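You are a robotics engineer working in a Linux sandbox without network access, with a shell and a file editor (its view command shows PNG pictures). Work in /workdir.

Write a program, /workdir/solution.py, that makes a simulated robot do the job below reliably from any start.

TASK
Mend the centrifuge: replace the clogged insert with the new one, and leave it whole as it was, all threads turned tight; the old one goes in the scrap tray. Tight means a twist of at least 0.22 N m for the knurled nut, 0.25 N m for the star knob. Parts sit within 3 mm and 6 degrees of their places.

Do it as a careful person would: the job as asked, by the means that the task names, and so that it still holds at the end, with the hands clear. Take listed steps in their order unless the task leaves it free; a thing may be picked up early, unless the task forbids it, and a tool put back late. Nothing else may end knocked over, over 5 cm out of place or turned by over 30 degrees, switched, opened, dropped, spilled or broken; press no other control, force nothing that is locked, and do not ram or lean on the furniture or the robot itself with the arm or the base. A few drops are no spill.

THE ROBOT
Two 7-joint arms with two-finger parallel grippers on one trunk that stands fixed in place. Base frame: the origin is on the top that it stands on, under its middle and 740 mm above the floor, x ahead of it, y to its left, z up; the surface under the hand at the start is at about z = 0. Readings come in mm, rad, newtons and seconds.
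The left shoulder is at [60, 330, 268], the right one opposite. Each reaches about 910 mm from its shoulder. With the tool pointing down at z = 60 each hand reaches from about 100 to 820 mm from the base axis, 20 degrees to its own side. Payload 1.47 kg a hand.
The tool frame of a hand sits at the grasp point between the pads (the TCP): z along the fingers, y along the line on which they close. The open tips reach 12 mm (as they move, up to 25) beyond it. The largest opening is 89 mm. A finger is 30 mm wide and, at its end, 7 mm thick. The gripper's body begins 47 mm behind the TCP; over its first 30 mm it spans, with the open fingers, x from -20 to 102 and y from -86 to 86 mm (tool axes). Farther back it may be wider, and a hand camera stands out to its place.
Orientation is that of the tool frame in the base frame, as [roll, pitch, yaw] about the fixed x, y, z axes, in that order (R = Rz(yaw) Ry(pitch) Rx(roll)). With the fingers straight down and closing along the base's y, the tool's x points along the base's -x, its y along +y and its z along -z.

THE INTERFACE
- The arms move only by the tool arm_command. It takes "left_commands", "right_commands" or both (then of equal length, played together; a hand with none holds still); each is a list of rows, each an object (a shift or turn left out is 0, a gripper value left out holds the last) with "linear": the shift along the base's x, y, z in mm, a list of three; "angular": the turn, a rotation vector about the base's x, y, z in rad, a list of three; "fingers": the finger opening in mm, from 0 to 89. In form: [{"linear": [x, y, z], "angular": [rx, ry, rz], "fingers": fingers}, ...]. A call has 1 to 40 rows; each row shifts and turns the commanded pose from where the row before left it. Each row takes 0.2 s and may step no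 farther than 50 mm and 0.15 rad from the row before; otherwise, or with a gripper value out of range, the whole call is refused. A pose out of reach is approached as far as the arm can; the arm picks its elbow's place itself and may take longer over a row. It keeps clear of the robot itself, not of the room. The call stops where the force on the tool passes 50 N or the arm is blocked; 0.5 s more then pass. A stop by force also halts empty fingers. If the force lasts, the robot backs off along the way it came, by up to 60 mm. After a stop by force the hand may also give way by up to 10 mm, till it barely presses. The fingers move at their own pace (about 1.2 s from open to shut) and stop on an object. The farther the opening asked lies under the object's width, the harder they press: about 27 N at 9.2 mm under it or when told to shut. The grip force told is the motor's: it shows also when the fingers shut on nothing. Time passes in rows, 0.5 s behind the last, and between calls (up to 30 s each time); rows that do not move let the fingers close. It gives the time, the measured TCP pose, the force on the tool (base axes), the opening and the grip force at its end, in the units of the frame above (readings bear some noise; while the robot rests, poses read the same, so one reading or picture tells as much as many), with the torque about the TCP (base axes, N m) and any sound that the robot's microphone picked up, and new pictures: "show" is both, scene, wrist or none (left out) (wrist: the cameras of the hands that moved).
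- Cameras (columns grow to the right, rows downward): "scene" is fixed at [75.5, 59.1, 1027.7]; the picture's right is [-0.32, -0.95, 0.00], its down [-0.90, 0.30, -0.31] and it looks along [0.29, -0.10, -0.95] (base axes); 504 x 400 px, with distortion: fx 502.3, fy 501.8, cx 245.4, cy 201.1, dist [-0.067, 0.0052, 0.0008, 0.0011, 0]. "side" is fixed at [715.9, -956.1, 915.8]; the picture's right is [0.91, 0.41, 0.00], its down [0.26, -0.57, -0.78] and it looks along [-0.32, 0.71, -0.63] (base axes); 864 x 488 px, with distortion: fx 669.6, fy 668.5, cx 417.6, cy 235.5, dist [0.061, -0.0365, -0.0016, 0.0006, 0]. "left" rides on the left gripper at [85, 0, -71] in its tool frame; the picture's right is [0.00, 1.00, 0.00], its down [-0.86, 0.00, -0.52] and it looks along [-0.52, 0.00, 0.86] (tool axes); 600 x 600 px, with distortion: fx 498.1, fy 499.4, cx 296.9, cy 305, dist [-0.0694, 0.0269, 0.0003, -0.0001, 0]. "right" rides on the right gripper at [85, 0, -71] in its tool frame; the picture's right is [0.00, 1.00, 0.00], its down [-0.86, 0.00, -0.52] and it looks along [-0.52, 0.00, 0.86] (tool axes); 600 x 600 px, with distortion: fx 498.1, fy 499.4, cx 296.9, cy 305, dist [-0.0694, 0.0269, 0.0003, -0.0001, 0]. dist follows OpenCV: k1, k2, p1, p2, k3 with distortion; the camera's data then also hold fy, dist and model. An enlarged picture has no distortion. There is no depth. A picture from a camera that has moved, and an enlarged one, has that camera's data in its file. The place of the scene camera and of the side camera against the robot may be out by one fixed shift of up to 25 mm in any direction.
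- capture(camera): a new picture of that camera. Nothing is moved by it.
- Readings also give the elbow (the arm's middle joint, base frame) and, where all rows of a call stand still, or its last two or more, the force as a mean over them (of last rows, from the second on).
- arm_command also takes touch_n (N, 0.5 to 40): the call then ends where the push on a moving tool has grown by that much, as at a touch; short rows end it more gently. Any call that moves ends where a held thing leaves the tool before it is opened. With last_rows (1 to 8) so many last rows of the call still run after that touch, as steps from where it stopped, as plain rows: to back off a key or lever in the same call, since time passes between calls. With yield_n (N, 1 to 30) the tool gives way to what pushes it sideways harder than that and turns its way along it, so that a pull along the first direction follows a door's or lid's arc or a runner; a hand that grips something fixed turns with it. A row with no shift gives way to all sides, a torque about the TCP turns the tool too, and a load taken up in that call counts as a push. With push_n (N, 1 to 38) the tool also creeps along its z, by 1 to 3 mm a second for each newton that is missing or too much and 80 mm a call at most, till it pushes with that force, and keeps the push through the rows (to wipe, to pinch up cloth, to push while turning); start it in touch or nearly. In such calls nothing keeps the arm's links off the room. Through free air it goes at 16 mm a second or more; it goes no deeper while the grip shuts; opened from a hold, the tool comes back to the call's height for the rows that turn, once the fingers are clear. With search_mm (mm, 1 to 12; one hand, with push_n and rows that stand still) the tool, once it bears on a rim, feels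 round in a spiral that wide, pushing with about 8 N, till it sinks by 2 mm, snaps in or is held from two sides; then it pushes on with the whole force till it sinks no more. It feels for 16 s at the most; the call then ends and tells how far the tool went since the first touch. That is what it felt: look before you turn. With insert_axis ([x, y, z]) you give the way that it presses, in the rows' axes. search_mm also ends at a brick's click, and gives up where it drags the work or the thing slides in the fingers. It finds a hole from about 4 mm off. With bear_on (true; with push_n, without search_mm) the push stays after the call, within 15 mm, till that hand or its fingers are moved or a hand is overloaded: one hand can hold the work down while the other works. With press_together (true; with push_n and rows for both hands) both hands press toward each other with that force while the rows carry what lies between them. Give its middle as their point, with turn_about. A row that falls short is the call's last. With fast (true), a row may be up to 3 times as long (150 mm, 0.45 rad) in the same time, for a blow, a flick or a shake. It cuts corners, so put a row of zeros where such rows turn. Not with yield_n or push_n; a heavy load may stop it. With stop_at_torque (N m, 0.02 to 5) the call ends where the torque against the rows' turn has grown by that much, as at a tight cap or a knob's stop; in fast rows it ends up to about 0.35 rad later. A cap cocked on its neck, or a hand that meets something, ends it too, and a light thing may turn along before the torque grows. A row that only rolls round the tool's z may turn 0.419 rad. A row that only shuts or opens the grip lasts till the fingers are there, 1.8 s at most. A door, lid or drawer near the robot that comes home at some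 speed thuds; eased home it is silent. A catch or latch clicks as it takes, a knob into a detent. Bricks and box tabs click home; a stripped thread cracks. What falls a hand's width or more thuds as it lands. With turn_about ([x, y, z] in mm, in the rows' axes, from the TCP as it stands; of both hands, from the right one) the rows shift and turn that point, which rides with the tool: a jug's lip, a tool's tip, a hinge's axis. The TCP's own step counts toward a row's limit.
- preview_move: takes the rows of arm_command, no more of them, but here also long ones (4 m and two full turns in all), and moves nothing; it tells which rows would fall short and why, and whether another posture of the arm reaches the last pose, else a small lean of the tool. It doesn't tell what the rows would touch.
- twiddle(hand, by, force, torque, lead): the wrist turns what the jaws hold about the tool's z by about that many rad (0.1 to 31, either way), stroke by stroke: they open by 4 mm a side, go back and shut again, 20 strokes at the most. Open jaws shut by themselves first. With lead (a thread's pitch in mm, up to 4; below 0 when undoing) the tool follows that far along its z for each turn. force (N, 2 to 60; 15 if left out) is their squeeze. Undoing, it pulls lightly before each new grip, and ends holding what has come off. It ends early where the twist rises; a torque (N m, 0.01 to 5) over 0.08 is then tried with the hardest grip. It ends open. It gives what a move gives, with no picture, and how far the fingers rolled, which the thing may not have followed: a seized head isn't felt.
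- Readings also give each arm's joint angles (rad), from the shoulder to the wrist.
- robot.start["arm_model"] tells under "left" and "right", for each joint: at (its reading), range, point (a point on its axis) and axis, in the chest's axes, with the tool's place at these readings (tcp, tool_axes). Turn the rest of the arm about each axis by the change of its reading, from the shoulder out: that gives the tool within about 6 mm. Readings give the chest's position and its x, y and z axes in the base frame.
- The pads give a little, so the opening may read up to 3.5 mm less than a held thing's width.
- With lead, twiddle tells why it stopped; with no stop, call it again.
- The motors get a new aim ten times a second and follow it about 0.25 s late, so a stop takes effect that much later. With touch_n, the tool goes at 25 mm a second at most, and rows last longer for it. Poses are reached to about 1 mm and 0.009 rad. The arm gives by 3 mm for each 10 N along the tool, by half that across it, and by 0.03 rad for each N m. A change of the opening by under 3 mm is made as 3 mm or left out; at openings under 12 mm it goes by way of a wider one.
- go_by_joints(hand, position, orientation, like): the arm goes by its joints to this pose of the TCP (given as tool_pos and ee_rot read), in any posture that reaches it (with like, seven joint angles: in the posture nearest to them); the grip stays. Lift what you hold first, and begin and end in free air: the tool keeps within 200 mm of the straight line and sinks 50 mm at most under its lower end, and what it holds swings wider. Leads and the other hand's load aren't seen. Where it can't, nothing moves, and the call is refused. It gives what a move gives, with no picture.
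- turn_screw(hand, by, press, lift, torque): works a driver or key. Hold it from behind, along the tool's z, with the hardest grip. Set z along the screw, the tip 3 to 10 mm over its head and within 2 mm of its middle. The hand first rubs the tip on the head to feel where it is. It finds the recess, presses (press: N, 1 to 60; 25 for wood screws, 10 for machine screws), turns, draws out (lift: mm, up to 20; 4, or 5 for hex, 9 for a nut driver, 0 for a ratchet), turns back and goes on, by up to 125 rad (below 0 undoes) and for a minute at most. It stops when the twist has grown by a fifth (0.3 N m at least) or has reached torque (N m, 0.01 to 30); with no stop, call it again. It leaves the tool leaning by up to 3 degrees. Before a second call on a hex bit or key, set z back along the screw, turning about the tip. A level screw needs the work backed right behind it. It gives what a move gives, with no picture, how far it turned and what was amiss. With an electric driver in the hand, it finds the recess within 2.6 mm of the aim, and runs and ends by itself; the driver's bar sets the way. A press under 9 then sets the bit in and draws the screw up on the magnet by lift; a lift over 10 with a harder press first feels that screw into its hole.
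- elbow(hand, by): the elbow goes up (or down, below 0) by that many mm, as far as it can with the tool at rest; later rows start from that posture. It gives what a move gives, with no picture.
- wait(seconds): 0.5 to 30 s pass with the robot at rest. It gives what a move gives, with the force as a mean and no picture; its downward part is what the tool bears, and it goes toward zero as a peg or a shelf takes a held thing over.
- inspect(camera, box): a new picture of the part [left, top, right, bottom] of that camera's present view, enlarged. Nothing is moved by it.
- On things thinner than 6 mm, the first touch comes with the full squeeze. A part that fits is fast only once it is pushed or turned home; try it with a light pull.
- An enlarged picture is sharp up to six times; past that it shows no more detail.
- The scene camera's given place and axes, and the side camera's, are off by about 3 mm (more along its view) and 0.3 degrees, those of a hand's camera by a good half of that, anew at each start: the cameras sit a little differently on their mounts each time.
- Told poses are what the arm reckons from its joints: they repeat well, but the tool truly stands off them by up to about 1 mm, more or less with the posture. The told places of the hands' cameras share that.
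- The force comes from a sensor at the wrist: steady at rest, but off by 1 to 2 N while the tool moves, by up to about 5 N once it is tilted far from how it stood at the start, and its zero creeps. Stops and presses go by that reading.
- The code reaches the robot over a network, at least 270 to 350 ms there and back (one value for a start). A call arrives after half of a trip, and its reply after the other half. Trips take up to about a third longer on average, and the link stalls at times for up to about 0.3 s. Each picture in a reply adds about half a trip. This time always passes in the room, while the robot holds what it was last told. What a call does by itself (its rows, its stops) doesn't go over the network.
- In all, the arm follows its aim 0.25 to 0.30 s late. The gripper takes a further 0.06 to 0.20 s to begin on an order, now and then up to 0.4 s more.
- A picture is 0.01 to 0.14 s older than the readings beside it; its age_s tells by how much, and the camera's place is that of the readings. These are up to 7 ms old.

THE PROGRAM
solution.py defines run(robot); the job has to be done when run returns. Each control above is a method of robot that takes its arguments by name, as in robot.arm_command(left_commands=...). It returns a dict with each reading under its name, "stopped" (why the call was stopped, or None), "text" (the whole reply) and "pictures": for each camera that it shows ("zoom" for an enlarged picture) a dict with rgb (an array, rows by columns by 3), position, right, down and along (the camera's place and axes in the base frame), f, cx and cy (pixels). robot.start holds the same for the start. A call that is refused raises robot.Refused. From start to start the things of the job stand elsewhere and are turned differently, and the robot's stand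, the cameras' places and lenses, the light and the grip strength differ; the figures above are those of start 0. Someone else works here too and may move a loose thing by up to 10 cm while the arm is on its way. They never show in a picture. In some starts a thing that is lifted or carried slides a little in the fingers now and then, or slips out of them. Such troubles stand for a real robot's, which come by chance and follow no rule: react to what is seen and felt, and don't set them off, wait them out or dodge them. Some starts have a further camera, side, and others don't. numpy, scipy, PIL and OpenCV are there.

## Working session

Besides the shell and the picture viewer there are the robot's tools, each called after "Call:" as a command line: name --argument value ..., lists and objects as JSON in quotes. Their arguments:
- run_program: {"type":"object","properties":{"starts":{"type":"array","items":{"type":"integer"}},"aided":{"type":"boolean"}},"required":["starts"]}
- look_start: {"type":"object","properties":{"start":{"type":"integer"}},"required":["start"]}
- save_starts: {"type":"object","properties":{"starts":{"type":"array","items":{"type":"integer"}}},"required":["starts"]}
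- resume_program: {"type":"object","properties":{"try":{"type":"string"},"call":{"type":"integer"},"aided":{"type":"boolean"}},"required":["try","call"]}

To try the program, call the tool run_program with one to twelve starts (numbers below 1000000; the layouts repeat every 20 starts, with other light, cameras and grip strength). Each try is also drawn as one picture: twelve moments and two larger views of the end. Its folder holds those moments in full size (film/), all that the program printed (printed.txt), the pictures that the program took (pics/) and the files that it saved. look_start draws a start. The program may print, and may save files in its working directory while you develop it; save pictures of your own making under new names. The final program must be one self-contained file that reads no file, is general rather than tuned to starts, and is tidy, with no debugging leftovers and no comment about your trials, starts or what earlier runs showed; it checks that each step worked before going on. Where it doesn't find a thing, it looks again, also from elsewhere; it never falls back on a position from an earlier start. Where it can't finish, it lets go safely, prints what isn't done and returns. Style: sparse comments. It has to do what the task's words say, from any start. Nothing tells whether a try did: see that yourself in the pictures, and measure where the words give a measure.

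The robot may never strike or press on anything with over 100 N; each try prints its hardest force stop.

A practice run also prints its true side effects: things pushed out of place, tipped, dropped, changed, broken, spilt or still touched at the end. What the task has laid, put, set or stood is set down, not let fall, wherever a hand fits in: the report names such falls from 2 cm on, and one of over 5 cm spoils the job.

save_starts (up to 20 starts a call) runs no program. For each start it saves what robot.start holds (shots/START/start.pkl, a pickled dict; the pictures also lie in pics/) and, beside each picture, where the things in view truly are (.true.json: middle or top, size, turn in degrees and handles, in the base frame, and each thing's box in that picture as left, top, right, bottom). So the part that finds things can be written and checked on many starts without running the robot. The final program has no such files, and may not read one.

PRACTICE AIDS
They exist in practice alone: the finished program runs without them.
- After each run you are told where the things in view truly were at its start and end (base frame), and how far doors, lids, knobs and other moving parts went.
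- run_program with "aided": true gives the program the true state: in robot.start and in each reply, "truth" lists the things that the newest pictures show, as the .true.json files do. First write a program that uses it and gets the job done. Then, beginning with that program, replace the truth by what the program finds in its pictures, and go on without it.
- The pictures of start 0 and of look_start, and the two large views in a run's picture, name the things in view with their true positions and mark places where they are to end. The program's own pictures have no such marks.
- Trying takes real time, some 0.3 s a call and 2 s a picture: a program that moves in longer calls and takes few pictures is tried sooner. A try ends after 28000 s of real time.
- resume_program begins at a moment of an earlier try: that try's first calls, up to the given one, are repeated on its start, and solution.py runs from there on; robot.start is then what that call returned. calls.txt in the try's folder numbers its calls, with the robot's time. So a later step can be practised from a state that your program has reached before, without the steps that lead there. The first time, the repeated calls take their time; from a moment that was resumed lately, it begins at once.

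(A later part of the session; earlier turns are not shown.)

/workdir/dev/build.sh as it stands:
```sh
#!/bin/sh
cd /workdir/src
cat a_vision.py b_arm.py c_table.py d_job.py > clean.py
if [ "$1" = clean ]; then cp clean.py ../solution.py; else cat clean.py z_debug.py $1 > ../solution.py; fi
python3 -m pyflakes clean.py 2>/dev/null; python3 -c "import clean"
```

```bash
cd /workdir; cat src/a_vision.py
```

```text
"""Strips the oil centrifuge, swaps its clogged insert for the new one and builds it up again."""
import copy
from contextlib import suppress
from dataclasses import dataclass, replace
from itertools import product

import cv2
import numpy as np
from scipy.ndimage import maximum_filter1d
from scipy.spatial.transform import Rotation

UP = np.array([0.0, 0.0, 1.0])
SPINDLE_TIP, NUT_SEAT, COVER_SEAT, KNOB_SEAT, PITCH, TRAY_FLOOR = 185.0, 122.0, 28.0, 169.0, 1.5, 4.0


def unit(v):
    return v / np.maximum(np.linalg.norm(v, axis=-1, keepdims=True), 1e-9)


def at(xy, z):
    return np.array([xy[0], xy[1], z], float)


def gap(a, b):
    return float(np.hypot(a[0] - b[0], a[1] - b[1]))


def spin(degrees):
    return Rotation.from_euler("z", degrees, degrees=True).as_matrix()


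def finger_reach(opening):
    """How far the fingertips stand beyond the TCP."""
    return np.sqrt(55.0 ** 2 - (35.465 - (89 - opening) / 2) ** 2) - 30.04


# ---------------------------------------------------------------- shapes

class Lathe:
    """A turned part, given by its section: (radius, height) corners, anticlockwise."""
    turns = (0,)

    def __init__(self, corners, chamfer=0.5):
        corners = np.array(corners, float)
        section, self.creases = [], []
        for last, here, following in zip(np.roll(corners, 1, axis=0), corners, np.roll(corners, -1, axis=0)):
            a, b = unit(here - last), unit(following - here)
            if a[0] * b[1] - a[1] * b[0] > 0 and a @ b < 0.5 and here[0] > 1:
                self.creases.append(len(section))
                section += [here - chamfer * a, here + chamfer * b]
            else:
                section.append(here)
        self.section = np.array(section)
        self.sides = np.roll(self.section, -1, axis=0) - self.section
        self.normals = unit(self.sides[:, ::-1] * [1, -1])
        self.radius, self.height = corners.max(axis=0)
        self.mouth = min((r, z) for r, z in corners if r > 1)[1]  # the height at which its bore begins
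        grid = np.zeros((int(self.height * 4) + 12, int(self.radius * 4) + 12), np.uint8)
        cv2.fillPoly(grid, [np.int32(np.round(self.section * 4)) + [0, 4]], 1)
        self.grid = cv2.erode(grid, np.ones((4, 4), np.uint8))

    def extent(self, pose):
        """The heights of its lowest and its highest point."""
        middles = pose.foot[2] + self.section[:, 1] * pose.axes[2, 2]
        rims = self.section[:, 0] * np.sin(np.radians(pose.lean))
        return (middles - rims).min(), (middles + rims).max()

    def hides(self, points, eye):
        steps = np.arange(1.0, 2 * self.radius + self.height, 1.0)[:, None]
        way = points[:, None] + steps * unit(eye - points)[:, None]
        row = np.clip(way[..., 2] * 4 + 5, 0, self.grid.shape[0] - 1).astype(int)
        col = np.clip(np.hypot(way[..., 0], way[..., 1]) * 4 + 1, 0, self.grid.shape[1] - 1).astype(int)
        return self.grid[row, col].any(axis=1)

    def edges(self, eye, step):
        """Point, tangent and weight, a row for each, along the outline and the creases seen from eye."""
        far, bearing = max(np.hypot(eye[0], eye[1]), 1e-6), np.arctan2(eye[1], eye[0])
        rows = []

        def ring(r, z, normals, keep, weight):
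            a = np.linspace(0, 2 * np.pi, int(2 * np.pi * r / step) + 6, endpoint=False)
            a = a[keep(*[n[0] * (far * np.cos(a) - r) + n[1] * (eye[2] - z) > 0 for n in normals])] + bearing
            one = np.ones(len(a))
            rows.append(np.c_[r * np.cos(a), r * np.sin(a), z * one, -np.sin(a), np.cos(a), 0 * one, weight * one])

        for i, (r, z) in enumerate(self.section):
            before, after, side = self.normals[i - 1], self.normals[i], self.sides[i]
            if before[0] * after[1] - before[1] * after[0] > 0 and r > 1:
                ring(r, z, (before, after), np.not_equal, 1.0)
            if 0.5 <= before @ after < 0.6 and i not in self.creases and i - 1 not in self.creases:
                ring(r, z, (before, after), np.logical_and, 0.4)
            if i in self.creases:
                ring(*(self.section[i] + side / 2), (before, self.normals[(i + 1) % len(self.normals)]),
                     np.logical_and, 0.4)
            level = (after[0] * r + after[1] * (z - eye[2])) / (after[0] * far) if after[0] > 0.05 else 2
            for a in (bearing + np.arccos(level), bearing - np.arccos(level)) if abs(level) < 1 else ():
                plane = np.array([[np.cos(a), np.sin(a), 0], UP])
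                start, run = [r, z] @ plane, side @ plane
                count = int(np.linalg.norm(np.cross(run, unit(eye - start))) / step + 0.5)
                share = (np.arange(count)[:, None] + 0.5) / max(count, 1)
                rows.append(np.c_[start + share * run, np.tile(unit(run), (count, 1)), np.ones(count)])
        rows = np.vstack(rows)
        return rows[~self.hides(rows[:, :3], eye)]


class Star(Lathe):
    """The knob: six chamfered lobes on a hub."""
    turns = range(-30, 30, 10)

    def __init__(self):
        super().__init__([(6.5, 0), (12.5, 0), (12.5, 9), (22, 9), (22, 22), (0, 22), (0, 16), (6.5, 16)])
        self.radius = 24.5
        self.profile = [(-1.0, 9.1), (0, 10.1), (0, 20.3), (-1.7, 21.9)]

    @staticmethod
    def lobes(angle):
        return 22.1 + 2.4 * np.cos(6 * angle)

    def hides(self, points, eye):
        x, y, z = np.moveaxis(points[:, None] + np.arange(2.0, 50)[:, None] * unit(eye - points)[:, None], -1, 0)
        limit = np.where(z > 9.6, self.lobes(np.arctan2(y, x)), 12.5) - 0.8
        return ((np.hypot(x, y) < limit) & (z > 0.5) & (z < 21.2) & ((np.hypot(x, y) > 7) | (z > 16.5))).any(axis=1)

    def edges(self, eye, step):
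        a = np.linspace(0, 2 * np.pi, 6 * int(28 / step + 1), endpoint=False)
        rim = self.lobes(a)[:, None] * np.c_[np.cos(a), np.sin(a), 0 * a]
        along = unit(np.roll(rim, -1, axis=0) - np.roll(rim, 1, axis=0))
        out = np.cross(along, UP)
        rings = [rim + inset * out + z * UP for inset, z in self.profile]
        faces = [-UP, out - UP, out, out + UP, UP]

        def facing(k, ring):
            return (faces[k] * (eye - ring)).sum(axis=1) > 0

        rows = super().edges(eye, step)
        rows = [rows[np.hypot(rows[:, 0], rows[:, 1]) < 15]]
        for k, ring in enumerate(rings):
            rows.append(np.c_[ring, along, np.ones(len(a))][facing(k, ring) != facing(k + 1, ring)])
        for k in (0, 2):
            ring = (rings[k] + rings[k + 1]) / 2
            rows.append(np.c_[ring, along, np.full(len(a), 0.15)][facing(k, ring) & facing(k + 2, ring)])
        front = facing(2, rings[1])
        crests = rim[(front != np.roll(front, 1)) & (np.hypot(*rim[:, :2].T) > 22)]
        rows += [np.c_[crests + z * UP, np.tile([0, 0, 1, 1], (len(crests), 1))]
                 for z in np.arange(10.5, 20.5, step / np.hypot(*unit(eye)[:2]).clip(0.1))]
        rows = np.vstack(rows)
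        return rows[~self.hides(rows[:, :3], eye)]


class Box:
    def __init__(self, length, width, height, wall):
        self.half, self.height, self.wall = np.array([length, width]) / 2, height, wall
        self.radius = np.hypot(*self.half)
        self.turns = range(0, 90 if length == width else 180, 5)

    def edges(self, eye, step):
        rows = []
        for k in range(4):
            turn, out, half = spin(90 * k), self.half[k % 2], self.half[1 - k % 2]
            s = np.arange(-half + step, half - step / 2, 2 * step)
            one = np.ones(len(s))
            for x, z in ((out, 0 if eye @ turn[:, 0] > out else self.height), (out - self.wall, self.height)):
                rows.append(np.c_[np.c_[x * one, s, z * one] @ turn.T, one[:, None] * turn[:, 1], one])
        return np.vstack(rows)


KNOB = Star()
COVER = Lathe([(46, 0), (48, 0), (48, 111.5), (47.2, 114.3), (44.8, 118), (40.5, 122), (23, 124), (21, 126),
               (21, 141), (6.5, 141), (6.5, 120), (38, 117), (46, 105)])
COLLAR = Lathe([(7, 0), (14.5, 0), (14.5, 12.2), (7, 12.2)])
NUT = Lathe([(11.1, 0), (18.7, 0), (18.7, 13), (11.1, 13)])
BOWL = Lathe([(34.5, 0), (36.5, 0), (36.5, 62.3), (35.5, 65.3), (32.5, 69.8), (28, 73), (20, 75), (18, 77),
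              (18, 84), (11.3, 84), (11.3, 70), (28, 69), (34, 60)])
CONE = Lathe([(28, 0), (30, 0), (30, 1.6), (15, 11.6), (15, 22), (12.2, 22), (12.2, 11)], 0.3)
INSERT = Lathe([(11.5, 0), (32, 0), (32, 40.2), (30, 40.2), (30, 3), (14.45, 3), (14.45, 54), (11.5, 54)])
BASE = Lathe([(0, 0), (50, 0), (50, 28), (13, 45), (6, SPINDLE_TIP), (0, SPINDLE_TIP)])
TRAY, PLATE = Box(150, 150, 30, 2), Box(158, 122, 6, 0)


# ---------------------------------------------------------------- pictures

@dataclass
class Pose:
    foot: np.ndarray
    axes: np.ndarray
    support: float = 0.0

    @property
    def lean(self):
        return float(np.degrees(np.arccos(np.clip(self.axes[2, 2], -1, 1))))

    @property
    def yaw(self):
        return float(np.degrees(np.arctan2(self.axes[1, 0], self.axes[0, 0])))

    def place(self, points):
        return self.foot + points @ self.axes.T

    def own(self, points):
        return (points - self.foot) @ self.axes


def upright(foot, yaw=0.0):
    return Pose(np.array(foot, float), spin(yaw))


class View:
    """A picture of a hand camera. mount is the camera's shift from its told place, in tool axes."""
    BINS = 12

    def __init__(self, picture, tcp, tool, opening, mount):
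        self.rgb = np.asarray(picture["rgb"])
        self.size = np.array(self.rgb.shape[1::-1])
        u, _, v = np.linalg.svd(np.array([picture[k] for k in ("right", "down", "along")], float))
        self.axes = u @ v
        self.told = np.array(picture["position"], float)
        self.focal = np.array([picture["f"], picture.get("fy", picture["f"])], float)
        self.centre = np.array([picture["cx"], picture["cy"]], float)
        self.dist = np.array(picture.get("dist", np.zeros(5)), float)
        self.tcp, self.tool, self.opening, self.mount = tcp, tool, opening, mount
        self.smooth = cv2.GaussianBlur(np.sqrt(self.rgb.astype(np.float32) / 255), (0, 0), 0.8)
        self.covered = self.finger_mask()
        logs = np.log(cv2.GaussianBlur(self.rgb.astype(np.float32), (0, 0), 1.5) + 8)
        self.warmth, self.green = logs[..., 0] - logs[..., 2], logs[..., 1] - (logs[..., 0] + logs[..., 2]) / 2
        self.oriented = []

    @property
    def eye(self):
        return self.told + self.tool @ self.mount

    def project(self, points):
        local = (points - self.eye) @ self.axes.T
        depth = np.maximum(local[..., 2], 1e-3)
        x, y = np.clip(local[..., 0] / depth, -1.5, 1.5), np.clip(local[..., 1] / depth, -1.5, 1.5)
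        k1, k2, p1, p2, _ = self.dist
        r2 = x * x + y * y
        scale = 1 + r2 * (k1 + k2 * r2)
        bent = np.stack([x * scale + 2 * p1 * x * y + p2 * (r2 + 2 * x * x),
                         y * scale + 2 * p2 * x * y + p1 * (r2 + 2 * y * y)], axis=-1)
        return bent * self.focal + self.centre

    def on_level(self, pixels, z):
        matrix = np.array([[self.focal[0], 0, self.centre[0]], [0, self.focal[1], self.centre[1]], [0, 0, 1]])
        flat = cv2.undistortPoints(np.array(pixels, float).reshape(-1, 1, 2), matrix, self.dist).reshape(-1, 2)
        rays = np.c_[flat, np.ones(len(flat))] @ self.axes
        return self.eye + rays * ((z - self.eye[2]) / np.minimum(rays[:, 2:], -0.05))

    def outline_mask(self, points, grow=0):
        mask = np.zeros(self.rgb.shape[:2], np.uint8)
        hull = cv2.convexHull(np.int32(np.round(self.project(points))))
        cv2.fillConvexPoly(mask, hull, 1)
        if grow:
            cv2.polylines(mask, [hull], True, 1, 2 * grow)
        return mask > 0

    def without(self, shape, pose):
        """The same view with a thing in the foreground blanked out."""
        other = copy.copy(self)
        other.covered = self.covered | self.outline_mask(self.edges_of(shape, pose, 6)[0], 4)
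        return other

    def finger_mask(self):
        mask = np.zeros(self.rgb.shape[:2], bool)
        inner, tip = self.opening / 2, finger_reach(self.opening)
        for width, end in ((7, tip), (13, tip - 12), (40, tip - 42)):
            for side in (1, -1):
                corners = np.array([(x, side * y, z) for x in (-15, 15) for y in (inner, inner + width)
                                    for z in (end, -45)])
                mask |= self.outline_mask(self.tcp + corners @ self.tool.T, 2)
        return mask

    def lookup(self, points, border=3):
        """Pixel rows and columns of points, and which of them are in sight."""
        pixels = self.project(points)
        inside = ((pixels > border) & (pixels < self.size - 1 - border)).all(axis=-1)
        col, row = np.moveaxis(np.clip(pixels + 0.5, 0, self.size - 1).astype(np.int32), -1, 0)
        return row, col, inside & ~self.covered[row, col]

    def change_since(self, earlier):
        """The pixels that differ from an earlier view from about the same place; shadows count for less."""
        grid = np.dstack(np.meshgrid(*map(np.arange, self.size)))
        same = np.float32(earlier.project(self.on_level(grid, 0))).reshape(grid.shape)
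        ratio = np.log((self.smooth + 0.05) / (cv2.remap(earlier.smooth, same, None, cv2.INTER_LINEAR) + 0.05))
        ratio = cv2.GaussianBlur(ratio - np.median(ratio, axis=(0, 1)), (0, 0), 1.5)
        shared = ((same > 2) & (same < self.size - 3)).all(axis=2) & ~self.covered & ~earlier.covered
        return shared & (np.ptp(ratio, axis=2) + 0.3 * np.abs(ratio.mean(axis=2)) > 0.1)

    def blobs(self, mask, shape):
        """The places on the table where a mask has a patch of about a shape's size."""
        size = max(shape.radius, shape.height / 2) * self.focal[0] / self.eye[2]
        inner, outer = [cv2.GaussianBlur(np.float32(mask), (0, 0), k * size) for k in (0.5, 1.3)]
        score = inner - outer
        peaks = np.argwhere((score == cv2.dilate(score, np.ones((int(size), int(size))))) & (score > 0.18))
        peaks = sorted(peaks, key=lambda peak: -score[tuple(peak)])
        return [self.on_level(peak[::-1], 0.8 * shape.radius)[0] for peak in peaks]

    def edge_maps(self):
        """Edge strength, 0 to 1, for each direction of the edge's normal."""
        if not self.oriented:
            gx, gy = [cv2.Sobel(self.smooth, cv2.CV_32F, *d, scale=1 / 8) for d in ((1, 0), (0, 1))]
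            xx, xy, yy = [cv2.GaussianBlur(square.mean(axis=2), (0, 0), 1.0) for square in (gx * gx, gx * gy, gy * gy)]
            maps = []
            for a in np.arange(self.BINS) * np.pi / self.BINS:
                c, s = np.cos(a), np.sin(a)
                across = np.sqrt(np.maximum(xx * c * c + 2 * xy * c * s + yy * s * s, 0))
                along = np.sqrt(np.maximum(xx * s * s - 2 * xy * c * s + yy * c * c, 0))
                strength = np.maximum(across - 1.5 * along, 0) ** 2
                maps.append(np.float32(strength / (strength + 0.006 ** 2)))
            self.oriented.append(np.array(maps))
        return self.oriented[0]

    def bins(self, normals):
        return np.int32(np.round(np.arctan2(normals[:, 1], normals[:, 0]) * self.BINS / np.pi)) % self.BINS

    def edges_of(self, shape, pose, spacing):
        """A shape's edge points, about spacing pixels apart, their normals in the picture and weights."""
        eye = pose.own(self.eye)
        step = spacing * np.linalg.norm(eye - shape.height / 2 * UP) / self.focal[0]
        rows = shape.edges(eye, max(step, 0.7))
        if pose.lean > 20:  # rings seen edge on would count many times over
            rows = rows[np.unique(self.project(pose.place(rows[:, :3])) // spacing @ [1, 4096], return_index=True)[1]]
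        points = pose.place(rows[:, :3])
        run = unit(self.project(points + 0.1 * rows[:, 3:6] @ pose.axes.T) - self.project(points))
        return points, run[:, ::-1] * [1, -1], rows[:, 6]

    def nearest_edges(self, pixels, normals, span):
        """Distance along each normal to the best edge within span pixels, and that edge's strength."""
        offsets = np.arange(-span - 1, span + 1.01, 0.5)
        line = pixels[:, None] + offsets[:, None] * normals[:, None]
        tangents = (normals[:, ::-1] * [1, -1])[:, None]
        profile = sum(cv2.remap(self.smooth, np.float32(line + t * tangents), None, cv2.INTER_CUBIC,
                                borderMode=cv2.BORDER_REPLICATE) for t in (-2, -1, 0, 1, 2)) / 5
        slope = np.sqrt(((profile[:, 2:] - profile[:, :-2]) ** 2).mean(axis=2))
        left, middle, right = slope[:, :-2], slope[:, 1:-1], slope[:, 2:]
        offsets = offsets[2:-2]
        peaks = np.sqrt(middle) * ((middle >= left) & (middle >= right)) * np.exp(-(offsets / span) ** 2)
        best = np.arange(len(pixels)), peaks.argmax(axis=1)
        bend = np.minimum(left[best] - 2 * middle[best] + right[best], -1e-9)
        strength = (middle[best] * (peaks[best] > 0)) ** 2
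        fine = np.clip(0.25 * (left[best] - right[best]) / bend, -0.25, 0.25)
        return offsets[best[1]] + fine, strength / (strength + 0.006 ** 2)


def edge_marks(view, shape, pose):
    """How well each of a shape's edge points in sight shows, 0 to 1, their directions, and their share of all."""
    points, normals, _ = view.edges_of(shape, pose, 4)
    if not len(points):
        return np.zeros(0), np.zeros(0, int), 0.0
    row, col, seen = view.lookup(points, 5)
    slack = min(0.4 * view.focal[0] / np.linalg.norm(points.mean(axis=0) - view.eye), 3)
    row, col, normals = row[seen], col[seen], normals[seen]
    marks = [view.edge_maps()[view.bins(normals), row + dy, col + dx]
             for dx, dy in (np.int32(np.round(k * slack * normals)).T for k in (-1, 0, 1))]
    return np.max(marks, axis=0), view.bins(normals), float(seen.mean())


def support(view, shape, pose):
    """How well a shape's edges show in the picture, 0 to 1, and the share of them that is in sight."""
    marks, _, share = edge_marks(view, shape, pose)
    return (float(marks.mean()), share) if len(marks) >= 8 else (0.0, 0.0)


def weakest(marks, bins):
    """The mean mark of the edge direction that shows least; a mere pair of lines fails by it."""
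    groups = (bins - np.arange(View.BINS)[:, None]) % View.BINS < View.BINS // 3
    return np.min([marks[..., group].mean(axis=-1) for group in groups if group.sum() > 3] or [0.0], axis=0)


def sweep(view, shape, pose, reach, count=1, plane=np.eye(3)[:2]):
    """The best places for a shape that is shifted in a plane by up to reach; the best comes first."""
    maps = view.edge_maps()
    pixel = np.linalg.norm(pose.place(shape.height / 2 * UP) - view.eye) / view.focal[0]
    step, tile = 2.0 * pixel, min(reach, 50 * pixel) + 1e-3
    s = np.arange(-tile, tile, step)
    shifts = np.array([(x, y) for x in s for y in s]) @ plane
    rings = np.ceil(reach / tile / 2 - 0.5)
    tiles = 2 * tile * np.arange(-rings, rings + 1)
    found = []
    for corner in np.array([(x, y) for x in tiles for y in tiles]) @ plane:
        base = replace(pose, foot=pose.foot + corner)
        astray = np.abs(view.project(base.place(shape.height / 2 * UP)) - view.centre).max()
        if np.linalg.norm(corner) > reach + tile or astray > 0.6 * view.size[0]:
            continue
        points, normals, _ = view.edges_of(shape, base, max(4.0, shape.radius / pixel / 6))
        if not len(points):
            continue
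        row, col, seen = view.lookup(points + shifts[:, None])
        marks = np.where(seen, maps[view.bins(normals), row, col], 0.15)
        score = marks.mean(axis=1)
        if pose.lean > 60:
            score = (score + weakest(marks, view.bins(normals))) / 2
        score[np.linalg.norm(shifts + corner, axis=1) > reach + step] = 0
        for _ in range(min(count, 3)):
            i = score.argmax()
            found.append(Pose(base.foot + shifts[i], pose.axes, float(score[i])))
            score[np.linalg.norm(shifts - shifts[i], axis=1) < 5 * step] = 0
    return sorted(found, key=lambda f: -f.support)[:count]


def residuals(view, shape, pose, span):
    """Edge misses in pixels, their weights, and their change with a shift and a turn of the shape."""
    points, normals, weights = view.edges_of(shape, pose, 4)
    seen = view.lookup(points)[2]
    points, normals, weights = points[seen], normals[seen], weights[seen]
    if not len(points):
        return np.zeros(0), np.zeros(0), np.zeros((0, 6))
    pixels = view.project(points)
    miss, strength = view.nearest_edges(pixels, normals, span)
    shift = np.stack([((view.project(points + 0.1 * e) - pixels) * normals).sum(axis=1) / 0.1 for e in np.eye(3)], 1)
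    turn = np.cross(points - pose.place(shape.height / 2 * UP), shift)
    return miss, weights * strength / (1 + (miss / (0.4 * span)) ** 2), np.c_[shift, turn]


def solve(miss, weight, change, damping):
    return np.linalg.solve(change.T @ (change * weight[:, None]) + np.diag(damping), change.T @ (weight * miss))


def refine(views, shape, pose, free="xy", spans=(8, 6, 4, 4, 3, 3, 3)):
    """Fits a shape to the edges in the views. free: shifts x, y, z and turns a, b, c about those axes."""
    columns = ["xyzabc".index(k) for k in free]
    for span in spans:
        miss, weight, change = map(np.concatenate, zip(*[residuals(v, shape, pose, span) for v in views]))
        move = np.zeros(6)
        move[columns] = solve(miss, weight, change[:, columns], np.array([1, 1, 1, 400, 400, 400])[columns])
        middle = pose.place(shape.height / 2 * UP) + move[:3]
        axes = Rotation.from_rotvec(move[3:]).as_matrix() @ pose.axes
        pose = Pose(middle - axes[:, 2] * shape.height / 2, axes)
    marks = np.array([support(v, shape, pose) for v in views])
    share = marks[:, 1].sum()
    return replace(pose, support=float(marks.prod(axis=1).sum() / max(share, 0.6)))


def calibrate(views, knob):
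    """Finds the camera's mount, the centrifuge's axis and the knob's angle from views all round it."""
    places = np.concatenate([match([view], KNOB, knob, 12).foot[:2] for view in views])
    rough = np.linalg.lstsq(np.vstack([np.c_[np.eye(2), -view.tool[:2, :2]] for view in views]), places, rcond=None)[0]
    mount, foot, yaw = views[0].mount, at(rough, KNOB_SEAT), knob.yaw
    mount[:2] += rough[2:]
    for span in (12, 8, 6, 4, 4, 3, 3, 3):
        fits = []
        for view in views:
            knob, cover = upright(foot, yaw), upright(at(foot, COVER_SEAT))
            for shown, shape, pose in ((view, KNOB, knob), (view.without(KNOB, knob), COVER, cover)):
                miss, weight, change = residuals(shown, shape, pose, span)
                fits.append((miss, weight, np.c_[-change[:, :3] @ view.tool, change[:, :2], change[:, 5]]))
        move = solve(*map(np.concatenate, zip(*fits)), [2, 2, 2, 1, 1, 400])
        mount += move[:3]
        foot[:2] += move[3:5]
        yaw += np.degrees(move[5])
    knob = upright(foot, yaw)
    return replace(knob, support=min(support(view, KNOB, knob)[0] for view in views))


def match(views, shape, pose, reach, free="xy", plane=np.eye(3)[:2], count=3):
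    """The best fit of a shape within reach of a pose; the first view leads."""
    guesses = [guess for turn in shape.turns
               for guess in sweep(views[0], shape, replace(pose, axes=pose.axes @ spin(turn)), reach, count, plane)]
    guesses = sorted(guesses, key=lambda guess: -guess.support)[:count]
    free += "c" if len(shape.turns) > 1 else ""
    return max([refine(views, shape, guess, free) for guess in guesses] or [replace(pose, support=0.0)],
               key=lambda fit: fit.support)


def leanings(shape, lean):
    return [Rotation.from_euler("zyz", [turn, lean, toward], degrees=True).as_matrix()
            for toward, turn in product(range(0, 360, 15) if lean % 180 else [0], shape.turns[::2])]


def match_any(views, shape, poses, reach):
    """Free fits from those of the poses that do best within reach."""
    guesses = [guess for pose in poses for guess in sweep(views[0], shape, pose, reach)]
    guesses.sort(key=lambda guess: -guess.support)
    return [refine(views, shape, guess, "xyzabc", (10, 8, 8, 6, 6, 4, 4, 3, 3, 3)) for guess in guesses[:3]]


def match_fallen(views, shape, spot, reach):
    """The best fit of a part that has come to rest near a spot on the floor, whichever way up."""
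    fits = []
    for lean in (0, 30, 90) if shape in (NUT, COLLAR) else (0, 30, 90, 130, 180):
        poses = [Pose(spot - at(axes[:, 2] * shape.height / 2, shape.extent(Pose(np.zeros(3), axes))[0]), axes)
                 for axes in leanings(shape, lean)]
        for fit in match_any(views, shape, poses, reach):
            sunk = spot[2] - shape.extent(fit)[0]
            if sunk > 2:
                fit = refine(views, shape, replace(fit, foot=fit.foot + sunk * UP))
            marks, bins, _ = zip(*[edge_marks(view, shape, fit) for view in views])
            adrift = max(abs(shape.extent(fit)[0] - spot[2]) - 3, 0)
            least = weakest(np.concatenate(marks), np.concatenate(bins))
            fit.support = (fit.support + least) / 2 - min(0.025 * adrift, 0.25)
            hub = shape is KNOB and fit.lean > 165  # its outline alone would pass for an upright knob's
            fits.append((fit.support + 0.02 * (fit.lean < 10) + 0.1 * hub, fit))
    return max(fits or [(0, upright(spot))], key=lambda entry: entry[0])[1]


def match_hanging(views, shape, hook, leans):
    """Fits of a part that has caught askew on a point, at or beside the mouth of its bore."""
    catches = [np.array([-aside, 0, shape.mouth]) for aside in np.arange(0, 0.8 * shape.radius, 11)]
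    poses = [[Pose(hook - axes @ catch, axes) for axes in leanings(shape, lean) for catch in catches] for lean in leans]
    return [fit for group in poses for fit in match_any(views, shape, group, 9)
            if fit.lean > 3 and np.hypot(*fit.own(hook)[:2]) < shape.radius - 3]


def match_held(view, shape, pose, grip):
    """The fit of a held part, which may have slid along the pads or swung about the height grip."""
    plane, pivot = view.tool.T[[0, 2]], pose.place(grip * UP)
    fits = [refine([view], shape, pose, "xyz"), match([view], shape, pose, 16, "xyz", plane, 4)]
    for swing in range(-72, 73, 12) if max(fit.support for fit in fits) < 0.8 else ():
        turn = Rotation.from_rotvec(np.radians(swing) * view.tool[:, 1]).as_matrix()
        fit = match([view], shape, Pose(pivot + turn @ (pose.foot - pivot), turn @ pose.axes), 8, "xyzab", plane, 1)
        if fit.axes[:, 2] @ pose.axes[:, 2] < np.cos(np.radians(6)):
            fits.append(replace(fit, support=fit.support - 0.1))
    return max(fits, key=lambda fit: fit.support - 0.01 * np.linalg.norm(fit.place(grip * UP) - pivot))
```

```bash
cd /workdir; sed -n 286,330p src/d_job.py; awk 'length>120{print FILENAME": "FNR": "length}' src/a_vision.py src/b_arm.py src/c_table.py src/d_job.py; grep -n "#" src/clean.py
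```

```text
                hand.level_load()
                raise Swing(f"the {part.name} has swung in the fingers")

    def recover(self, part, trouble):
        """Gets the hands clear and brings the places of the things round about up to date."""
        hand = self.hand
        for arm in (hand, self.helper):
            self.back_off(arm)
        if self.helper.load:
            self.stand(self.helper, part.grasp)
        self.stow(self.helper)
        if not hand.load:
            self.search(part)
        if not isinstance(trouble, Swing):
            with suppress(Mishap):
                self.check_round(part, self.overlook(hand.position if hand.load else part.pose.foot))

    def check_round(self, part, view):
        hand, table = self.hand, self.table
        table.tray = self.find_tray([view]) or table.tray
        for other in self.parts:
            if other is not part and not table.on_spindle(other.pose) and gap(other.pose.foot, view.eye) < 170:
                shown = table.blanked(view, [other, hand.load])
                if (support(shown, other.shape, other.pose)[1] > 0.7
                        and match([shown], other.shape, other.pose, 5).support < self.SURE):
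                    self.search(other)

    # ---- planning

    def plan(self):
        """Keeps room free for the slanted grasps, before anything is put down."""
        hand, table, slant = self.hand, self.table, self.new.grasp
        stripped = table.relief(self.stack + [self.old])
        for key, foot, relief in ((None, self.old.pose.foot, table.relief(spindle=False)),
                                  (self.old, at(table.tray.foot, TRAY_FLOOR), stripped),
                                  (self.new, self.new.pose.foot, table.relief(self.parts))):
            self.rooms[key] = [slant.room(foot, a) for a in table.azimuths(hand, foot, slant, relief)[:2]]
        for part in [self.new] * (len(self.rooms[self.new]) < 2) + [self.cone]:
            for spot in self.spots(part, [(hand, part.grasp)], stripped)[:1]:
                room = part.grasp.room(spot, table.azimuths(hand, spot, part.grasp, stripped)[0])
                self.rooms[part] = [np.vstack([room, spot + part.shape.radius * heading(np.arange(0, 360, 30))])]

    def spots(self, part, uses, relief):
        """Free places for a part that spare as much of the planned room as can be."""
        for count, space in ((2, 35), (1, 35), (1, 15), (0, 35), (0, 15)):
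37:# ---------------------------------------------------------------- shapes
57:        self.mouth = min((r, z) for r, z in corners if r > 1)[1]  # the height at which its bore begins
180:# ---------------------------------------------------------------- pictures
320:        if pose.lean > 20:  # rings seen edge on would count many times over
490:            hub = shape is KNOB and fit.lean > 165  # its outline alone would pass for an upright knob's
515:# ---------------------------------------------------------------- arms
568:    CONE_ROLLS = 100  # the lean up to which the cone can be rolled onto its foot
802:# ---------------------------------------------------------------- the table
811:    PAD = 19  # from the middle of a slanted pad down to its corner
931:    POSTS = ((-10, 0, 42), (60, 330, 85), (60, -330, 85))  # x, y, radius: the mast and the arms' feet
932:    MAST_FOOT = ((0, 0, 62, 65), (50, 0, 46, 125))  # x, y, radius, height
966:        relief.lift(cv2.distanceTransform(np.uint8(~boxes), cv2.DIST_L2, 5) < 7, 100)  # shaded sides pass for wood
1163:# ---------------------------------------------------------------- the job
1166:    SURE, FOUND, PLAIN = 0.4, 0.52, 0.57  # edge support: where a part is expected, anywhere, and beyond doubt
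1216:    # ---- getting about
1292:            hand.settle(hand.position + [20, 30 * hand.sign, 0])  # out from under the other arm
1294:    # ---- finding things
1405:        part.pose = upright(at(axis, SPINDLE_TIP - part.shape.mouth))  # keeps the hand clear, should it hang there
1416:        least = self.FOUND if part.shape.radius < 25 else self.SURE - 0.04  # little else passes for a large part
1473:    # ---- planning
1497:    # ---- taking and putting
1620:    # ---- threads
1698:    # ---- the steps
```

```bash
cd /workdir; dev/build.sh clean; cp solution.py dev/old/solution_037.py; rm -rf dev/old/src_037; cp -r src dev/old/src_037; wc -l solution.py; grep -n "open(\|pickle\|truth\|DEBUG\|log(" solution.py; tail -12 solution.py
```

```text
1798 solution.py
223:        logs = np.log(cv2.GaussianBlur(self.rgb.astype(np.float32), (0, 0), 1.5) + 8)
283:        ratio = np.log((self.smooth + 0.05) / (cv2.remap(earlier.smooth, same, None, cv2.INTER_LINEAR) + 0.05))
        part.pose = seated
        hand.go(at(hand.position, max(SPINDLE_TIP + 45, hand.position[2] + 25)), 30)


def run(robot):
    job = Job(robot)
    try:
        job.run()
        print("The centrifuge is mended.")
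    except (Failure, Mishap, robot.Refused) as trouble:
        print(f"Stopped: {trouble}. Not done:", ", ".join(f"{verb} the {part.name}" for verb, _, part in job.steps))
        job.give_up()
```

Call:
run_program --starts '[125,126,127,128,129,130,131,132,133,134,135,136]' --aided false

```text
start 125: the program ran to its end; ended at 1440 s after 650 calls; force stops 0; side effects: none; picture: runs/037_start125/film.png
truly, at the start (base frame, mm): new insert middle [344.0, 223.0, 27.0], turned -112.0 degrees; outer cover middle [370.0, 50.0, 99.0], turned -90.0 degrees; star knob middle [370.0, 50.0, 180.0], turned -90.0 degrees; scrap tray top [275.0, -177.0, 4.0], turned -63.0 degrees; scrap tray middle [275.0, -177.0, 15.0], turned -63.0 degrees
truly, at the end (base frame, mm): new insert middle [370.0, 50.0, 67.0], turned -4.0 degrees; outer cover middle [370.0, 50.0, 99.0], turned -90.0 degrees; star knob middle [370.0, 50.0, 180.0], turned 69.0 degrees; clogged insert middle [272.0, -179.0, 31.0], turned 105.0 degrees; scrap tray top [266.0, -183.0, 4.0], turned -63.0 degrees
the knurled nut slipped out of the fingers; looking again
the rotor cover slipped out of the fingers; looking again
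the rotor cover slipped out of the fingers; looking again
the rotor cover slipped out of the fingers; looking again
The centrifuge is mended.

start 126: the program ran to its end; ended at 1135 s after 468 calls; force stops 0; side effects: none; picture: runs/037_start126/film.png
truly, at the start (base frame, mm): new insert middle [207.0, 267.0, 27.0], turned -108.0 degrees; outer cover middle [320.0, 100.0, 99.0], turned -90.0 degrees; star knob middle [320.0, 100.0, 180.0], turned -90.0 degrees; scrap tray top [317.0, -233.0, 4.0], turned -109.0 degrees; scrap tray middle [317.0, -233.0, 15.0], turned -109.0 degrees
truly, at the end (base frame, mm): new insert middle [320.0, 100.0, 67.0], turned -141.0 degrees; outer cover middle [320.0, 100.0, 99.0], turned -90.0 degrees; star knob middle [320.0, 100.0, 180.0], turned 78.0 degrees; clogged insert middle [318.0, -235.0, 31.0], turned -113.0 degrees; scrap tray top [317.0, -233.0, 4.0], turned -109.0 degrees
The centrifuge is mended.

start 127: the program ran to its end; ended at 1057 s after 461 calls; force stops 0; side effects: none; picture: runs/037_start127/film.png
truly, at the start (base frame, mm): new insert middle [182.0, 80.0, 27.0], turned -126.0 degrees; outer cover middle [320.0, -50.0, 99.0], turned -90.0 degrees; star knob middle [320.0, -50.0, 180.0], turned -90.0 degrees; scrap tray top [225.0, -388.0, 4.0], turned -114.0 degrees; scrap tray middle [225.0, -388.0, 15.0], turned -114.0 degrees; leaflet middle [531.0, 244.0, 133.0], turned -85.0 degrees
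truly, at the end (base frame, mm): new insert middle [321.0, -50.0, 67.0], turned 133.0 degrees; outer cover middle [320.0, -50.0, 99.0], turned -90.0 degrees; star knob middle [320.0, -50.0, 180.0], turned 126.0 degrees; clogged insert middle [227.0, -386.0, 31.0], turned 9.0 degrees; scrap tray top [225.0, -388.0, 4.0], turned -114.0 degrees; rotor liner box middle [610.0, -470.0, 35.0], turned -76.0 degrees
The centrifuge is mended.

start 128: the program ran to its end; ended at 1072 s after 485 calls; force stops 0; side effects: none; picture: runs/037_start128/film.png
truly, at the start (base frame, mm): new insert middle [204.0, 110.0, 27.0], turned -2.0 degrees; outer cover middle [370.0, -100.0, 99.0], turned -90.0 degrees; star knob middle [370.0, -100.0, 180.0], turned -90.0 degrees; scrap tray top [218.0, -439.0, 4.0], turned -74.0 degrees; leaflet middle [568.0, 160.0, 133.0], turned -91.0 degrees
truly, at the end (base frame, mm): new insert middle [370.0, -100.0, 67.0], turned -22.0 degrees; outer cover middle [370.0, -100.0, 99.0], turned -89.0 degrees; star knob middle [370.0, -100.0, 180.0], turned 117.0 degrees; clogged insert middle [219.0, -440.0, 31.0], turned -162.0 degrees; scrap tray top [218.0, -439.0, 4.0], turned -74.0 degrees; rotor liner box middle [660.0, -520.0, 35.0], turned -76.0 degrees
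The centrifuge is mended.

start 129: the program ran to its end; ended at 1084 s after 465 calls; force stops 0; side effects: none; picture: runs/037_start129/film.png
truly, at the start (base frame, mm): new insert middle [273.0, 214.0, 27.0], turned 60.0 degrees; outer cover middle [370.0, 0.0, 99.0], turned -90.0 degrees; star knob middle [370.0, 0.0, 180.0], turned -90.0 degrees; scrap tray top [314.0, -299.0, 4.0], turned -114.0 degrees; leaflet middle [628.0, 268.0, 133.0], turned -96.0 degrees; scrap tray middle [314.0, -299.0, 15.0], turned -114.0 degrees
truly, at the end (base frame, mm): new insert middle [370.0, 0.0, 67.0], turned 158.0 degrees; outer cover middle [370.0, 0.0, 99.0], turned -90.0 degrees; star knob middle [370.0, 0.0, 180.0], turned 128.0 degrees; clogged insert middle [317.0, -300.0, 31.0], turned -130.0 degrees; scrap tray top [314.0, -299.0, 4.0], turned -114.0 degrees; rotor liner box middle [660.0, -420.0, 35.0], turned -76.0 degrees
The centrifuge is mended.

start 130: the program ran to its end; ended at 1115 s after 501 calls; force stops 0; side effects: none; picture: runs/037_start130/film.png
truly, at the start (base frame, mm): new insert middle [240.0, 353.0, 27.0], turned 111.0 degrees; outer cover middle [370.0, 150.0, 99.0], turned -90.0 degrees; star knob middle [370.0, 150.0, 180.0], turned -90.0 degrees; scrap tray top [207.0, -172.0, 4.0], turned -112.0 degrees
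truly, at the end (base frame, mm): new insert middle [370.0, 151.0, 67.0], turned 123.0 degrees; outer cover middle [370.0, 150.0, 99.0], turned -89.0 degrees; star knob middle [370.0, 150.0, 180.0], turned -104.0 degrees; clogged insert middle [206.0, -171.0, 31.0], turned -70.0 degrees
the separator cone is not where it was; looking again
The centrifuge is mended.

start 131: the program ran to its end; ended at 1078 s after 457 calls; force stops 0; side effects: none; picture: runs/037_start131/film.png
truly, at the start (base frame, mm): new insert middle [305.0, 106.0, 27.0], turned 64.0 degrees; outer cover middle [370.0, -100.0, 99.0], turned -90.0 degrees; star knob middle [370.0, -100.0, 180.0], turned -90.0 degrees; scrap tray top [337.0, -378.0, 4.0], turned -67.0 degrees; scrap tray middle [337.0, -378.0, 15.0], turned -67.0 degrees
truly, at the end (base frame, mm): new insert middle [370.0, -100.0, 67.0], turned 175.0 degrees; outer cover middle [370.0, -100.0, 99.0], turned -89.0 degrees; star knob middle [370.0, -100.0, 180.0], turned 117.0 degrees; clogged insert middle [339.0, -380.0, 31.0], turned -151.0 degrees; scrap tray top [337.0, -378.0, 4.0], turned -67.0 degrees; rotor liner box middle [660.0, -520.0, 35.0], turned -76.0 degrees; scrap tray middle [337.0, -378.0, 15.0], turned -67.0 degrees
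The centrifuge is mended.

start 132: the program ran to its end; ended at 1054 s after 471 calls; force stops 0; side effects: none; picture: runs/037_start132/film.png
truly, at the start (base frame, mm): new insert middle [162.0, -13.0, 27.0], turned -5.0 degrees; outer cover middle [270.0, -150.0, 99.0], turned -90.0 degrees; star knob middle [270.0, -150.0, 180.0], turned -90.0 degrees; scrap tray top [201.0, -467.0, 4.0], turned -78.0 degrees; leaflet middle [544.0, -20.0, 133.0], turned -91.0 degrees; rotor liner box middle [560.0, -570.0, 35.0], turned -76.0 degrees; scrap tray middle [201.0, -467.0, 15.0], turned -78.0 degrees
truly, at the end (base frame, mm): new insert middle [270.0, -150.0, 67.0], turned -67.0 degrees; outer cover middle [270.0, -150.0, 99.0], turned -90.0 degrees; star knob middle [270.0, -150.0, 180.0], turned 121.0 degrees; clogged insert middle [201.0, -465.0, 31.0], turned -175.0 degrees; scrap tray top [201.0, -467.0, 4.0], turned -78.0 degrees; rotor liner box middle [560.0, -570.0, 35.0], turned -76.0 degrees
The centrifuge is mended.

start 133: the program ran to its end; ended at 1118 s after 487 calls; force stops 0; side effects: none; picture: runs/037_start133/film.png
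truly, at the start (base frame, mm): new insert middle [210.0, 218.0, 27.0], turned 162.0 degrees; outer cover middle [270.0, -50.0, 99.0], turned -90.0 degrees; star knob middle [270.0, -50.0, 180.0], turned -90.0 degrees; scrap tray top [288.0, -416.0, 4.0], turned -123.0 degrees; leaflet middle [538.0, 145.0, 133.0], turned -101.0 degrees; scrap tray middle [288.0, -416.0, 15.0], turned -123.0 degrees
truly, at the end (base frame, mm): new insert middle [270.0, -50.0, 67.0], turned 156.0 degrees; outer cover middle [270.0, -50.0, 99.0], turned -92.0 degrees; star knob middle [270.0, -50.0, 180.0], turned 13.0 degrees; clogged insert middle [288.0, -415.0, 31.0], turned 46.0 degrees; scrap tray top [288.0, -416.0, 4.0], turned -123.0 degrees; rotor liner box middle [560.0, -470.0, 35.0], turned -76.0 degrees
the separator cone is not where it was; looking again
The centrifuge is mended.

start 134: the program ran to its end; ended at 1085 s after 467 calls; force stops 0; side effects: none; picture: runs/037_start134/film.png
truly, at the start (base frame, mm): new insert middle [320.0, 116.0, 27.0], turned 49.0 degrees; outer cover middle [320.0, 0.0, 99.0], turned -90.0 degrees; star knob middle [320.0, 0.0, 180.0], turned -90.0 degrees; scrap tray top [361.0, -240.0, 4.0], turned -86.0 degrees; leaflet middle [524.0, 216.0, 133.0], turned -92.0 degrees; scrap tray middle [361.0, -240.0, 15.0], turned -86.0 degrees
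truly, at the end (base frame, mm): new insert middle [320.0, 0.0, 67.0], turned 100.0 degrees; outer cover middle [320.0, 1.0, 99.0], turned -91.0 degrees; star knob middle [320.0, 0.0, 180.0], turned 132.0 degrees; clogged insert middle [364.0, -239.0, 31.0], turned -124.0 degrees; scrap tray top [361.0, -240.0, 4.0], turned -86.0 degrees; rotor liner box middle [610.0, -420.0, 35.0], turned -76.0 degrees
The centrifuge is mended.

start 135: the program ran to its end; ended at 1099 s after 492 calls; force stops 0; side effects: none; picture: runs/037_start135/film.png
truly, at the start (base frame, mm): new insert middle [218.0, 196.0, 27.0], turned -133.0 degrees; outer cover middle [370.0, 0.0, 99.0], turned -90.0 degrees; star knob middle [370.0, 0.0, 180.0], turned -90.0 degrees; scrap tray top [350.0, -363.0, 4.0], turned -99.0 degrees; leaflet middle [610.0, 257.0, 133.0], turned -86.0 degrees; scrap tray middle [350.0, -363.0, 15.0], turned -99.0 degrees
truly, at the end (base frame, mm): new insert middle [370.0, 1.0, 67.0], turned 35.0 degrees; outer cover middle [370.0, 0.0, 99.0], turned -90.0 degrees; star knob middle [370.0, 0.0, 180.0], turned 128.0 degrees; clogged insert middle [353.0, -360.0, 31.0], turned -10.0 degrees; scrap tray top [350.0, -363.0, 4.0], turned -99.0 degrees; rotor liner box middle [660.0, -420.0, 35.0], turned -76.0 degrees
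the rotor cover slipped out of the fingers; looking again
The centrifuge is mended.

start 136: the program ran to its end; ended at 1167 s after 513 calls; force stops 0; side effects: none; picture: runs/037_start136/film.png
truly, at the start (base frame, mm): new insert middle [301.0, 309.0, 27.0], turned -17.0 degrees; outer cover middle [370.0, 150.0, 99.0], turned -90.0 degrees; star knob middle [370.0, 150.0, 180.0], turned -90.0 degrees; scrap tray top [216.0, -196.0, 4.0], turned -72.0 degrees; leaflet middle [614.0, 260.0, 133.0], turned -76.0 degrees
truly, at the end (base frame, mm): new insert middle [370.0, 151.0, 67.0], turned 16.0 degrees; outer cover middle [370.0, 151.0, 99.0], turned -90.0 degrees; star knob middle [370.0, 150.0, 180.0], turned -102.0 degrees; clogged insert middle [218.0, -197.0, 31.0], turned -91.0 degrees; scrap tray top [216.0, -196.0, 4.0], turned -72.0 degrees
the separator cone is not where it was; looking again
The centrifuge is mended.
```

```bash
cd /workdir; python3 - <<'E'
from PIL import Image, ImageDraw
W=Image.new("RGB",(4*430,3*342))
for k,s in enumerate(range(125,137)):
    im=Image.open(f"runs/037_start{s}/film.png").convert("RGB").crop((68,600,572,1000)).resize((430,342))
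    ImageDraw.Draw(im).text((5,5),str(s),fill=(255,0,0))
    W.paste(im,((k%4)*430,(k//4)*342))
W.save("dev/ends_037.png")
E
ls runs/037_start125 runs/037_start125/film; head -5 runs/037_start125/calls.txt
```

```text
runs/037_start125:
calls.txt
film
film.png
pics
printed.txt
solution.py

runs/037_start125/film:
00_0s.png
01_39s.png
02_97s.png
03_142s.png
04_230s.png
05_321s.png
06_502s.png
07_693s.png
08_857s.png
09_1005s.png
10_1239s.png
11_1440s.png
1 0.2 s preview_move
2 5.9 s arm_command
3 7.3 s elbow
4 7.7 s preview_move
5 12.2 s arm_command
```

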